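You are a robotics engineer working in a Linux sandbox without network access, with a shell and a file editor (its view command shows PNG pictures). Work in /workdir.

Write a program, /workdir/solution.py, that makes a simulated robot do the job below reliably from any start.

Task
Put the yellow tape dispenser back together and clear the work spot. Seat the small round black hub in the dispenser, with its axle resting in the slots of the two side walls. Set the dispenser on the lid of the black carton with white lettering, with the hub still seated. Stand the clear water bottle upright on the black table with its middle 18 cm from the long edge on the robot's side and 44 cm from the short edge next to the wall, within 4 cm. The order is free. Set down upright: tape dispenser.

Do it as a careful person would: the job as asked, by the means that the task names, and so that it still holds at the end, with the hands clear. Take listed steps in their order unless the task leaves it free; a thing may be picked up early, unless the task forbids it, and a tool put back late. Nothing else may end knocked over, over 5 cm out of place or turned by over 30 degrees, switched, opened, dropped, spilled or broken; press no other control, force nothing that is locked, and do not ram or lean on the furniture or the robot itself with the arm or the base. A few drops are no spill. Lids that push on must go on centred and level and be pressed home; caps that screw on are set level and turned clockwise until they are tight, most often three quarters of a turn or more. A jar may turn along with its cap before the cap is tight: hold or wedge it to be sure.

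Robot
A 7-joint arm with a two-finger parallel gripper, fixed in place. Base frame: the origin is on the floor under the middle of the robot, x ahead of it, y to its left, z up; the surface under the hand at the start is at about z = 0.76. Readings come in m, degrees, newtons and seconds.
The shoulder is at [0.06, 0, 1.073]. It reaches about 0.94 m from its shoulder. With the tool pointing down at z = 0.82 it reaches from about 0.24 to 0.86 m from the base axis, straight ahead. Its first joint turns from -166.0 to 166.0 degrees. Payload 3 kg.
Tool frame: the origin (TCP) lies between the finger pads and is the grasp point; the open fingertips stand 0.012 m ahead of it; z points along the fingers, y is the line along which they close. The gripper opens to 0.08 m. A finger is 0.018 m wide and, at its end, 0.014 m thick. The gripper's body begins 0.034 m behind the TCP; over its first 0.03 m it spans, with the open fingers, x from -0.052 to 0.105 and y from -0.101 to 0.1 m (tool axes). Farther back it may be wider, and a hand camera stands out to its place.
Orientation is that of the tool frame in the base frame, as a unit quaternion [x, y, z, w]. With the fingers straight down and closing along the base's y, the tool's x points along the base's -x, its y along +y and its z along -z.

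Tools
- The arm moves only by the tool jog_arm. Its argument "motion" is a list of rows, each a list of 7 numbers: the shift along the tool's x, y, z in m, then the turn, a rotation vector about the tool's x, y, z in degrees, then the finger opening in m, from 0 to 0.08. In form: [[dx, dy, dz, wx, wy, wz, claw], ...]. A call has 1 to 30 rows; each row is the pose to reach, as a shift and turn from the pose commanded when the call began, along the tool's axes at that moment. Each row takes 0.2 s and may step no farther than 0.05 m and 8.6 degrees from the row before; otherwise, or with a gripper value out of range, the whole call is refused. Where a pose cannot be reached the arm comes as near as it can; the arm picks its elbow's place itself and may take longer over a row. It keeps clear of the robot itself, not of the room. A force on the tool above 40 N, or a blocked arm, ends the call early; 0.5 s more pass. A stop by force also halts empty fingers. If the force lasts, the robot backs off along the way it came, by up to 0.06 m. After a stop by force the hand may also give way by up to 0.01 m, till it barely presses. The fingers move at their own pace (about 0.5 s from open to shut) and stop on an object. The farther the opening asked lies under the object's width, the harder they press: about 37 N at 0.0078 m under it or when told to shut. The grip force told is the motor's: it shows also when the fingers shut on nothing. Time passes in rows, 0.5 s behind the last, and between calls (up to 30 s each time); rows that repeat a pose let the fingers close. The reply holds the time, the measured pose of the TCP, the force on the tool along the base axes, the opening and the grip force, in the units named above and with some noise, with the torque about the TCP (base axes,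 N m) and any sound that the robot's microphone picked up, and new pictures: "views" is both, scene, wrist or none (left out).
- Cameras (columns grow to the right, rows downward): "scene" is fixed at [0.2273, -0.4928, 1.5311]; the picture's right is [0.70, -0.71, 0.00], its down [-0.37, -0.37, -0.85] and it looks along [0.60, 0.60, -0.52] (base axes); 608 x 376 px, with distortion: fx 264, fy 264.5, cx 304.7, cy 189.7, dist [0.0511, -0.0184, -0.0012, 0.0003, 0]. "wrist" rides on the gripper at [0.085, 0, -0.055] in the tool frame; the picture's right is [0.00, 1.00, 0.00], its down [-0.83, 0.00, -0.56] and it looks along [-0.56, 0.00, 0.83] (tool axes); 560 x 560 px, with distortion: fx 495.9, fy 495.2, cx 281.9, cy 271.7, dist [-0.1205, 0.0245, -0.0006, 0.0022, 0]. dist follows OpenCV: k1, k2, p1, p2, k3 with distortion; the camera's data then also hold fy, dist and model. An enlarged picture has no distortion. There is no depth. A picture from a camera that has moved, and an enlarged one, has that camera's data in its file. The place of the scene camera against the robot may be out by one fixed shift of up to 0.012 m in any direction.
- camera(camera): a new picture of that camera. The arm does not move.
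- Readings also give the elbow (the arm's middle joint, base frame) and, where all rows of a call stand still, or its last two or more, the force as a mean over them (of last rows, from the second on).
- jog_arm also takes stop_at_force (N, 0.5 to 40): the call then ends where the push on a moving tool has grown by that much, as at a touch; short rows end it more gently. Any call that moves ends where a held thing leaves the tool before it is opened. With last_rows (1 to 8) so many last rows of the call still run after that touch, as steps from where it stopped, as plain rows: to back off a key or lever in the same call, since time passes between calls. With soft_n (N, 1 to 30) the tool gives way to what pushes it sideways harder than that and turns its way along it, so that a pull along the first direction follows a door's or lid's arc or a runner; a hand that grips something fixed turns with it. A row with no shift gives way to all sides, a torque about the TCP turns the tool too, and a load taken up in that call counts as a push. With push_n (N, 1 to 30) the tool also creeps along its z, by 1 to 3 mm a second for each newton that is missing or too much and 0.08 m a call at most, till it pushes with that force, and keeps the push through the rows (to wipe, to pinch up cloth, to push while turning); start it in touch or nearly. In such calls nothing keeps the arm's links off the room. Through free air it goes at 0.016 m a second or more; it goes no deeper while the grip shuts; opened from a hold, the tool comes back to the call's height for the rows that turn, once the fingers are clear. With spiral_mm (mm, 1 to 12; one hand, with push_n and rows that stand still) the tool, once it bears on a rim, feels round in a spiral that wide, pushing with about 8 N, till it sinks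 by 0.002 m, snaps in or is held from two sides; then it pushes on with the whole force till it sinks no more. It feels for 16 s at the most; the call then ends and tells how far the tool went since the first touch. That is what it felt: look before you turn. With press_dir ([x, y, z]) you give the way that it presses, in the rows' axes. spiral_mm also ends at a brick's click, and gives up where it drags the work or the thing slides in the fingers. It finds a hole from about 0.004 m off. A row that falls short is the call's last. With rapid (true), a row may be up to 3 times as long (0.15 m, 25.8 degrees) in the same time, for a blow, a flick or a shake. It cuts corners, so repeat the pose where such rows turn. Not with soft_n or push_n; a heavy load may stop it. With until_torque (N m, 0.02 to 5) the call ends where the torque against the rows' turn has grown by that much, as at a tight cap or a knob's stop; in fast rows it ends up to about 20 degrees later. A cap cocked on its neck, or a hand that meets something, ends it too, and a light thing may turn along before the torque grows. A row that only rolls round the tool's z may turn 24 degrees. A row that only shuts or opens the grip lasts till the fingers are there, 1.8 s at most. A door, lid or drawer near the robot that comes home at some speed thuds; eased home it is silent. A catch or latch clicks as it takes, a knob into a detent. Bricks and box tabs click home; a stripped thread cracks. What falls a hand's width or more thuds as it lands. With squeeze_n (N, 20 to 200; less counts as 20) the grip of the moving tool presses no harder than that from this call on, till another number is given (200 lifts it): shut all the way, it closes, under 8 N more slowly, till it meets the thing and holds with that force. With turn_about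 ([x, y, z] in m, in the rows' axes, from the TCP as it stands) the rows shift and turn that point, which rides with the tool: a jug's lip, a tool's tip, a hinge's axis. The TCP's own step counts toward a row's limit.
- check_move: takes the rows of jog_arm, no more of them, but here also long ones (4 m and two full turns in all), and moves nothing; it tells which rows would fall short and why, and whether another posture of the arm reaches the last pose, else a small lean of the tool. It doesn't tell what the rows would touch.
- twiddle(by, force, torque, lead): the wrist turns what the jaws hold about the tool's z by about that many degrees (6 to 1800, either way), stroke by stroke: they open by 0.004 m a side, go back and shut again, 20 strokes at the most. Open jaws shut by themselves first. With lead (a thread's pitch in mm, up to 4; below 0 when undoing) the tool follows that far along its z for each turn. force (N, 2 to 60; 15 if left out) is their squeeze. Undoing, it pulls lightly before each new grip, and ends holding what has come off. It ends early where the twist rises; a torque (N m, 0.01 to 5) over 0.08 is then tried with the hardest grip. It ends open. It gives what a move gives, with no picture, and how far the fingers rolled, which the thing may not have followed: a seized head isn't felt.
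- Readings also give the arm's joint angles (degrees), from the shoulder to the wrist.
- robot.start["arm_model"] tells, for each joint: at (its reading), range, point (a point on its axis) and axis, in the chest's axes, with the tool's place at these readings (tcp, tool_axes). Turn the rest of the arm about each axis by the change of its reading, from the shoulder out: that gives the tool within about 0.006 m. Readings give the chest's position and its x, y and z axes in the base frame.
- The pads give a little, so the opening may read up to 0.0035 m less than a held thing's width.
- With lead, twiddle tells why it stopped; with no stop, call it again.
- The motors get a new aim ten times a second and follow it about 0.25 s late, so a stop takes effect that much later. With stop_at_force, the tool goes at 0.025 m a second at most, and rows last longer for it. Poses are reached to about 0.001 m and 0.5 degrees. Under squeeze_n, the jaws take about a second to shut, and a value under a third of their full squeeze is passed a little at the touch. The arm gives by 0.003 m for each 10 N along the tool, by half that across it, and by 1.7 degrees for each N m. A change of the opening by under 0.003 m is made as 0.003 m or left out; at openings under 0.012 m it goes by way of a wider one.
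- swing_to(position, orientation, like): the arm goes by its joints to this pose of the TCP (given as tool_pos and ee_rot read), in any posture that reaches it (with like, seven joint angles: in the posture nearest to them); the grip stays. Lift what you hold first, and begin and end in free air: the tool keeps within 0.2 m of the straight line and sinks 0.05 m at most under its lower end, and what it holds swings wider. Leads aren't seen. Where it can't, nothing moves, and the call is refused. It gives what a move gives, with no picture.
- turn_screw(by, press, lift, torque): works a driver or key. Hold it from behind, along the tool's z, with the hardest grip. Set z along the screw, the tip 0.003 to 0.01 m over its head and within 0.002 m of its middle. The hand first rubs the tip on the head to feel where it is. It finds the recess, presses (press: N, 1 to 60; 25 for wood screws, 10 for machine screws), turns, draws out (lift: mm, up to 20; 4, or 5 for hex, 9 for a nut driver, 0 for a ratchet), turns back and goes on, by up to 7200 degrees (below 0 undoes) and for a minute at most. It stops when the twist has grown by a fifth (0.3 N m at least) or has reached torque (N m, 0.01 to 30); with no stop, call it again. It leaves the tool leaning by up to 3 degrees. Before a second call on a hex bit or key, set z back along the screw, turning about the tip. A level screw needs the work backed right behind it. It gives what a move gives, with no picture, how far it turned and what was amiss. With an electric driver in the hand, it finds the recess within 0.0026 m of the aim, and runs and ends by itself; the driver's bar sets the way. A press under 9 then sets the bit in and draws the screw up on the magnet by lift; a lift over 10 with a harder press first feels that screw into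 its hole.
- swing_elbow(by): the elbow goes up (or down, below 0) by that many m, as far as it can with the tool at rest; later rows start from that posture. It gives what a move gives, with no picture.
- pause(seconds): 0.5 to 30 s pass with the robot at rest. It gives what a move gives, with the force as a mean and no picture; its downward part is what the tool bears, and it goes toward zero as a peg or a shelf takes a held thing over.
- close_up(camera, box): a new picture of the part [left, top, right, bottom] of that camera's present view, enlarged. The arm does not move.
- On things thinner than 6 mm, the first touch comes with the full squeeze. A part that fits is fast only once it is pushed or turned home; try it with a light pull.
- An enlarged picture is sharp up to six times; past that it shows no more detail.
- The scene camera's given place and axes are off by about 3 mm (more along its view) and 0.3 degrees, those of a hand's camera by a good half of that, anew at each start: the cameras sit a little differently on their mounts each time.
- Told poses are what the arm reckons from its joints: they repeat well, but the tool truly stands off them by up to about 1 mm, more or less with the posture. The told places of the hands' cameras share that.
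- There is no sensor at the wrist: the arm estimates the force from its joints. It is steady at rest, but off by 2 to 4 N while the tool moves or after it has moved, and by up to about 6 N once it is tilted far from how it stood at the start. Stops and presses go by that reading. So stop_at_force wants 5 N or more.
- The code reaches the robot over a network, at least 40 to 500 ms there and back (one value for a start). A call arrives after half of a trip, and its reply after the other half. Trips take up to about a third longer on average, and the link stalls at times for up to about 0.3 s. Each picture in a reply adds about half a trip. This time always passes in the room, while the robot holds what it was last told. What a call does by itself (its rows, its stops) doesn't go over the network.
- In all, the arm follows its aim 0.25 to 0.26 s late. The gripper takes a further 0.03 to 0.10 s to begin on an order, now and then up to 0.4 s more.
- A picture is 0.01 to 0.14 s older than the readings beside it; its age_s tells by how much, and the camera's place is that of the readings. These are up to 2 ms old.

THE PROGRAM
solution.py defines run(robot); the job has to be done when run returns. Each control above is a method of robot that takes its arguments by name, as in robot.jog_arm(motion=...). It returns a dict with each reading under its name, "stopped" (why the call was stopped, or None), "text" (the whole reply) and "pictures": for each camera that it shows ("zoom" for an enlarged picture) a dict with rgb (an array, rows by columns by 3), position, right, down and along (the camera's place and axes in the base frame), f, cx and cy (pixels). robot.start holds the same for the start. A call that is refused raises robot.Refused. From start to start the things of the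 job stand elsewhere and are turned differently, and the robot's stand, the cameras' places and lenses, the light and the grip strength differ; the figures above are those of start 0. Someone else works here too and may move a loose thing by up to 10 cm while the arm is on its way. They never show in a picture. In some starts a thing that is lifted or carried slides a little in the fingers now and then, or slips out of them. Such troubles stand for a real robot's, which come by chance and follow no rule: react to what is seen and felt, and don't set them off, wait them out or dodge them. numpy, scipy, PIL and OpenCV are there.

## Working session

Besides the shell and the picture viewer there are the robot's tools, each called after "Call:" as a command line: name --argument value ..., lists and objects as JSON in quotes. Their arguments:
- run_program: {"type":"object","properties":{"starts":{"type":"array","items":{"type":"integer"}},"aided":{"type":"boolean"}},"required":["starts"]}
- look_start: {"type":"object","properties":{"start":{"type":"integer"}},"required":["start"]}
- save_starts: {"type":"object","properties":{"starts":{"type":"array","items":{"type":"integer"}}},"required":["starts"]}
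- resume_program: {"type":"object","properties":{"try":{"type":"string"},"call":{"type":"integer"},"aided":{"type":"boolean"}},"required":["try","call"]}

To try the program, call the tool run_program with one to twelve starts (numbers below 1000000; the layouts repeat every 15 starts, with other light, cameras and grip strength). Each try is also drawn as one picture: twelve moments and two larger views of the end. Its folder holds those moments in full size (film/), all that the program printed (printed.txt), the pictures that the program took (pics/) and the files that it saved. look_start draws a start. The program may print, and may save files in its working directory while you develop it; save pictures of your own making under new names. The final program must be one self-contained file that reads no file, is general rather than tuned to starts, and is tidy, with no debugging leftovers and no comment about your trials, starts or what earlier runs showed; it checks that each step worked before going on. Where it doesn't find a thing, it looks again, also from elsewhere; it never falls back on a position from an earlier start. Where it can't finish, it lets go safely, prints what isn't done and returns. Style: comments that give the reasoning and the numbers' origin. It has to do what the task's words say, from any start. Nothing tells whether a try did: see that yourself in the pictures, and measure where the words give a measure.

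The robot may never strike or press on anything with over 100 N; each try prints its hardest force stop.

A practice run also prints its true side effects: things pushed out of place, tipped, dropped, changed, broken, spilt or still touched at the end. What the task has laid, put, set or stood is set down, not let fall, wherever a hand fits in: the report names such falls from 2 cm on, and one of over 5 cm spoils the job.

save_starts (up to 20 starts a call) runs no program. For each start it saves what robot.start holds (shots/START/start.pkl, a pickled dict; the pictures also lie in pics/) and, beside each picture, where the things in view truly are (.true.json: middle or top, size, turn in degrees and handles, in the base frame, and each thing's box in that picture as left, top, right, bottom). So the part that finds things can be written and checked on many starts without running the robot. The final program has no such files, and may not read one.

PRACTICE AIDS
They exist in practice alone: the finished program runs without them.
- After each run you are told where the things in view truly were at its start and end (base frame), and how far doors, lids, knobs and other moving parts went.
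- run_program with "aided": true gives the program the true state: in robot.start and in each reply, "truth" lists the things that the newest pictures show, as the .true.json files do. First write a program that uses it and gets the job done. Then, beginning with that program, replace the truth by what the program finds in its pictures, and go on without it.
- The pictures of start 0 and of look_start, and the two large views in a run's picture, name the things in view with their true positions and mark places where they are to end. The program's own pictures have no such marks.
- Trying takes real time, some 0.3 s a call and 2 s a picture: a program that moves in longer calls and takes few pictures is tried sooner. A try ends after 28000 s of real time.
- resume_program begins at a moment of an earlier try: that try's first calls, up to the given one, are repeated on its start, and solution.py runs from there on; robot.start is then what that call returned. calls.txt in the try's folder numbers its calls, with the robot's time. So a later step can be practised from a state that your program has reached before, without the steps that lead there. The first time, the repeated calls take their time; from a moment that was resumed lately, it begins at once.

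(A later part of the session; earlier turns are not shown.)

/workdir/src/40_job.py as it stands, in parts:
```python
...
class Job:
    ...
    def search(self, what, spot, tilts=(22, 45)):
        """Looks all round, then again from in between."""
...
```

Call:
run_program --starts '[75,76,77,79,81,82,83,84]' --aided true

```text
start 75: the program ran to its end; ended at 418 s after 237 calls; force stops 0; side effects: none; picture: runs/041_start75/film.png
truly, at the start (base frame, m): tape hub middle [0.565, -0.065, 0.781], turned 120.0 degrees; dispenser hub seat top [0.79, -0.128, 0.796], turned 171.0 degrees; tape dispenser middle [0.795, -0.095, 0.811], turned 171.0 degrees; carton top top [0.719, 0.548, 1.034], turned 90.0 degrees; water bottle middle [0.722, 0.361, 0.878], turned 38.0 degrees; black work table top [0.61, -0.187, 0.76], turned 90.0 degrees; bucket lid middle [0.406, 0.453, 1.038], turned 90.0 degrees
truly, at the end (base frame, m): tape hub middle [0.742, 0.49, 1.107], turned 1.0 degrees; dispenser hub seat top [0.743, 0.49, 1.07], turned -89.0 degrees; tape dispenser middle [0.709, 0.489, 1.085], turned -89.0 degrees; water bottle middle [0.4, 0.202, 0.878], turned 53.0 degrees; black work table top [0.61, -0.187, 0.76], turned 90.0 degrees; bottle cap middle [0.4, 0.202, 0.991], turned 53.0 degrees; bucket lid middle [0.406, 0.453, 1.038], turned 90.0 degrees
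truly, parts that move: carton lid turns from 0 (shut) to 115 (open) degrees: -0 at the start, -0 to -0 on the way, -0 at the end
Setback: injected
Setback: injected

start 76: the program ran to its end; ended at 506 s after 309 calls; force stops 1, the hardest at 46 N; side effects: none; picture: runs/041_start76/film.png
truly, at the start (base frame, m): tape hub middle [0.565, -0.115, 0.781], turned 120.0 degrees; dispenser hub seat top [0.876, 0.103, 0.796], turned -83.0 degrees; tape dispenser middle [0.843, 0.099, 0.811], turned -83.0 degrees; carton top top [0.719, 0.498, 1.034], turned 90.0 degrees; water bottle middle [0.722, 0.311, 0.878], turned 38.0 degrees; black work table top [0.61, -0.237, 0.76], turned 90.0 degrees; bucket lid middle [0.406, 0.403, 1.038], turned 90.0 degrees; bottle cap middle [0.722, 0.311, 0.991], turned 38.0 degrees
truly, at the end (base frame, m): tape hub middle [0.732, 0.521, 1.107], turned 45.0 degrees; tape dispenser middle [0.708, 0.497, 1.085], turned -45.0 degrees; water bottle middle [0.395, 0.151, 0.878], turned 46.0 degrees; bottle cap middle [0.395, 0.151, 0.991], turned 46.0 degrees; bucket lid middle [0.406, 0.403, 1.038], turned 90.0 degrees
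truly, parts that move: carton lid turns from 0 (shut) to 115 (open) degrees: -0 at the start, -0 to -0 on the way, -0 at the end
Setback: the arm did not get where it was sent
Setback: the dispenser slides in the fingers
Setback: what was held has slipped out of the fingers

start 77: the program crashed; ended at 1441 s after 651 calls; force stops 0; side effects: none; picture: runs/041_start77/film.png
truly, at the start (base frame, m): tape hub middle [0.565, -0.165, 0.781], turned 120.0 degrees; dispenser hub seat top [0.952, -0.016, 0.796], turned -7.0 degrees; tape dispenser middle [0.948, -0.049, 0.811], turned -7.0 degrees; carton top top [0.719, 0.448, 1.034], turned 90.0 degrees; water bottle middle [0.722, 0.261, 0.878], turned 38.0 degrees; black work table top [0.61, -0.287, 0.76], turned 90.0 degrees; bucket lid middle [0.406, 0.353, 1.038], turned 90.0 degrees
truly, at the end (base frame, m): tape hub middle [0.48, -0.497, 0.767], turned 94.0 degrees; dispenser hub seat top [0.533, -0.576, 0.796], turned -90.0 degrees; tape dispenser middle [0.5, -0.576, 0.811], turned -90.0 degrees; carton top top [0.719, 0.448, 1.034], turned 90.0 degrees; water bottle middle [0.402, 0.104, 0.878], turned 44.0 degrees; front old tape scrap middle [0.461, -0.539, 0.788], turned 0.0 degrees; brown tape roll middle [0.545, -0.67, 0.772], turned 110.0 degrees; bottle cap middle [0.402, 0.104, 0.991], turned 44.0 degrees
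truly, parts that move: carton lid turns from 0 (shut) to 115 (open) degrees: -0 at the start, -0 to -0 on the way, -0 at the end
Setback: injected
Setback: the dispenser is no longer where it was
Setback: the hub is no longer where it was
Setback: the dispenser is no longer where it was
Setback: the dispenser is no longer where it was
Setback: the dispenser is no longer where it was
Setback: no way is found to bring the dispenser within easy reach
Setback: the dispenser is no longer where it was
Setback: the dispenser is no longer where it was
Setback: the dispenser is no longer where it was
Setback: the dispenser is no longer where it was
Setback: injected
Setback: no clear posture reaches the pose
Setback: the dispenser is no longer where it was
call cap

start 79: the program crashed; ended at 1178 s after 651 calls; force stops 0; side effects: none; picture: runs/041_start79/film.png
truly, at the start (base frame, m): tape hub middle [0.615, -0.065, 0.781], turned 120.0 degrees; dispenser hub seat top [0.921, -0.083, 0.796], turned -114.0 degrees; tape dispenser middle [0.891, -0.069, 0.811], turned -114.0 degrees; carton top top [0.769, 0.548, 1.034], turned 90.0 degrees; water bottle middle [0.772, 0.361, 0.878], turned 38.0 degrees; black work table top [0.66, -0.187, 0.76], turned 90.0 degrees
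truly, at the end (base frame, m): tape hub middle [0.618, -0.349, 0.766], turned 164.0 degrees; dispenser hub seat top [0.418, -0.575, 0.796], turned -149.0 degrees; tape dispenser middle [0.401, -0.546, 0.811], turned -149.0 degrees; black work table top [0.66, -0.187, 0.76], turned 90.0 degrees
truly, parts that move: carton lid turns from 0 (shut) to 115 (open) degrees: -0 at the start, -0 to -0 on the way, -0 at the end; spray bottle trigger turns from 0 (shut) to 20 (open) degrees: -0 at the start, -0 to -0 on the way, -0 at the end
Setback: injected
Setback: the hub is no longer where it was
Setback: the hub is no longer where it was
Setback: the hub is no longer where it was
Setback: the hub is no longer where it was
Setback: injected
Setback: the hub is no longer where it was
Setback: the hub is not to be seen
Setback: the hub is not to be seen
call cap

start 81: the program crashed; ended at 1265 s after 651 calls; force stops 0; side effects: none; picture: runs/041_start81/film.png
truly, at the start (base frame, m): tape hub middle [0.565, -0.165, 0.781], turned 120.0 degrees; dispenser hub seat top [0.873, 0.102, 0.796], turned -179.0 degrees; tape dispenser middle [0.873, 0.136, 0.811], turned -179.0 degrees; carton top top [0.719, 0.448, 1.034], turned 90.0 degrees; water bottle middle [0.722, 0.261, 0.878], turned 38.0 degrees; black work table top [0.61, -0.287, 0.76], turned 90.0 degrees
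truly, at the end (base frame, m): dispenser hub seat top [0.446, -0.399, 0.796], turned -136.0 degrees; tape dispenser middle [0.422, -0.375, 0.811], turned -136.0 degrees; carton top top [0.719, 0.448, 1.034], turned 90.0 degrees; water bottle middle [0.401, 0.101, 0.878], turned 38.0 degrees; black work table top [0.61, -0.287, 0.76], turned 90.0 degrees; front old tape scrap middle [0.422, -0.322, 0.788], turned -46.0 degrees; bottle cap middle [0.401, 0.101, 0.991], turned 38.0 degrees; birthday candle pack middle [0.617, 0.058, 0.769], turned 90.0 degrees
truly, parts that move: carton lid turns from 0 (shut) to 115 (open) degrees: -0 at the start, -0 to -0 on the way, -0 at the end
Setback: injected
Setback: the hub is no longer where it was
Setback: the hub is no longer where it was
Setback: the hub is no longer where it was
Setback: the hub is no longer where it was
Setback: injected
call cap

start 82: the program ran to its end; ended at 526 s after 277 calls; force stops 0; side effects: none; picture: runs/041_start82/film.png
truly, at the start (base frame, m): tape hub middle [0.615, -0.015, 0.781], turned 120.0 degrees; dispenser hub seat top [0.897, 0.226, 0.796], turned -5.0 degrees; tape dispenser middle [0.894, 0.193, 0.811], turned -5.0 degrees; carton top top [0.769, 0.598, 1.034], turned 90.0 degrees; water bottle middle [0.772, 0.411, 0.878], turned 38.0 degrees; black work table top [0.66, -0.137, 0.76], turned 90.0 degrees
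truly, at the end (base frame, m): tape dispenser middle [0.679, 0.573, 1.085], turned 0.0 degrees; water bottle middle [0.447, 0.237, 0.878], turned 39.0 degrees; black work table top [0.66, -0.137, 0.76], turned 90.0 degrees; bottle cap middle [0.447, 0.237, 0.991], turned 39.0 degrees; bucket lid middle [0.456, 0.503, 1.038], turned 90.0 degrees
truly, parts that move: carton lid turns from 0 (shut) to 115 (open) degrees: -0 at the start, -0 to -0 on the way, -0 at the end
Setback: injected
Setback: what was held has slipped out of the fingers

start 83: the program crashed; ended at 1203 s after 651 calls; force stops 0; side effects: none; picture: runs/041_start83/film.png
truly, at the start (base frame, m): tape hub middle [0.565, -0.115, 0.781], turned 120.0 degrees; dispenser hub seat top [0.857, 0.183, 0.796], turned -13.0 degrees; tape dispenser middle [0.85, 0.151, 0.811], turned -13.0 degrees; carton top top [0.719, 0.498, 1.034], turned 90.0 degrees; water bottle middle [0.722, 0.311, 0.878], turned 38.0 degrees; bucket lid middle [0.406, 0.403, 1.038], turned 90.0 degrees; carton lid middle [0.719, 0.496, 1.033], turned to -0.0 degrees (shut 0.0, open 115.0); berry filling pail lid middle [0.603, 0.502, 0.936], turned 82.0 degrees; red bucket middle [0.406, 0.403, 0.888], turned 90.0 degrees; bottle cap middle [0.722, 0.311, 0.991], turned 38.0 degrees
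truly, at the end (base frame, m): tape dispenser middle [0.56, -0.338, 0.811], turned -124.0 degrees; carton top top [0.719, 0.498, 1.034], turned 90.0 degrees; water bottle middle [0.722, 0.311, 0.878], turned 38.0 degrees; black work table top [0.61, -0.237, 0.76], turned 90.0 degrees; rear old tape scrap middle [0.592, -0.405, 0.79], turned 146.0 degrees; spare flowered rag middle [0.763, -0.521, 0.767], its own corners [[0.777, -0.379, 0.761], [0.705, -0.529, 0.762], [0.742, -0.659, 0.762], [0.795, -0.506, 0.785]], 41% lying open; large purple rag middle [0.715, -0.64, 0.774], its own corners [[0.751, -0.474, 0.775], [0.621, -0.649, 0.76], [0.701, -0.791, 0.767], [0.787, -0.639, 0.766]], 31% lying open
truly, parts that move: carton lid turns from 0 (shut) to 115 (open) degrees: -0 at the start, -0 to -0 on the way, -0 at the end; glaze pail handle turns from 0 (shut) to 236 (open) degrees: -0 at the start, -0 to -0 on the way, -0 at the end
Setback: injected
Setback: the hub is no longer where it was
Setback: the hub is no longer where it was
Setback: the hub is no longer where it was
Setback: no clear way leads to the pose
Setback: the hub is not to be seen
Setback: the hub is no longer where it was
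Setback: no clear way leads to the pose
call cap

start 84: the program ran to its end; ended at 586 s after 327 calls; force stops 0; side effects: none; picture: runs/041_start84/film.png
truly, at the start (base frame, m): tape hub middle [0.565, -0.165, 0.781], turned 120.0 degrees; dispenser hub seat top [0.919, -0.049, 0.796], turned -19.0 degrees; tape dispenser middle [0.909, -0.08, 0.811], turned -19.0 degrees; carton top top [0.719, 0.448, 1.034], turned 90.0 degrees; water bottle middle [0.722, 0.261, 0.878], turned 38.0 degrees; black work table top [0.61, -0.287, 0.76], turned 90.0 degrees; bucket lid middle [0.406, 0.353, 1.038], turned 90.0 degrees; red bucket middle [0.406, 0.353, 0.888], turned 90.0 degrees; bottle cap middle [0.722, 0.261, 0.991], turned 38.0 degrees
truly, at the end (base frame, m): tape hub middle [0.752, 0.444, 1.107], turned -1.0 degrees; dispenser hub seat top [0.752, 0.445, 1.07], turned -90.0 degrees; tape dispenser middle [0.719, 0.445, 1.085], turned -90.0 degrees; carton top top [0.719, 0.448, 1.034], turned 90.0 degrees; water bottle middle [0.398, 0.105, 0.878], turned 54.0 degrees; black work table top [0.61, -0.287, 0.76], turned 90.0 degrees; bottle cap middle [0.398, 0.105, 0.991], turned 54.0 degrees; bucket lid middle [0.406, 0.353, 1.038], turned 90.0 degrees
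truly, parts that move: carton lid turns from 0 (shut) to 115 (open) degrees: -0 at the start, -0 to -0 on the way, -0 at the end
Setback: injected
Setback: the dispenser slides in the fingers
Setback: what was held has slipped out of the fingers
```

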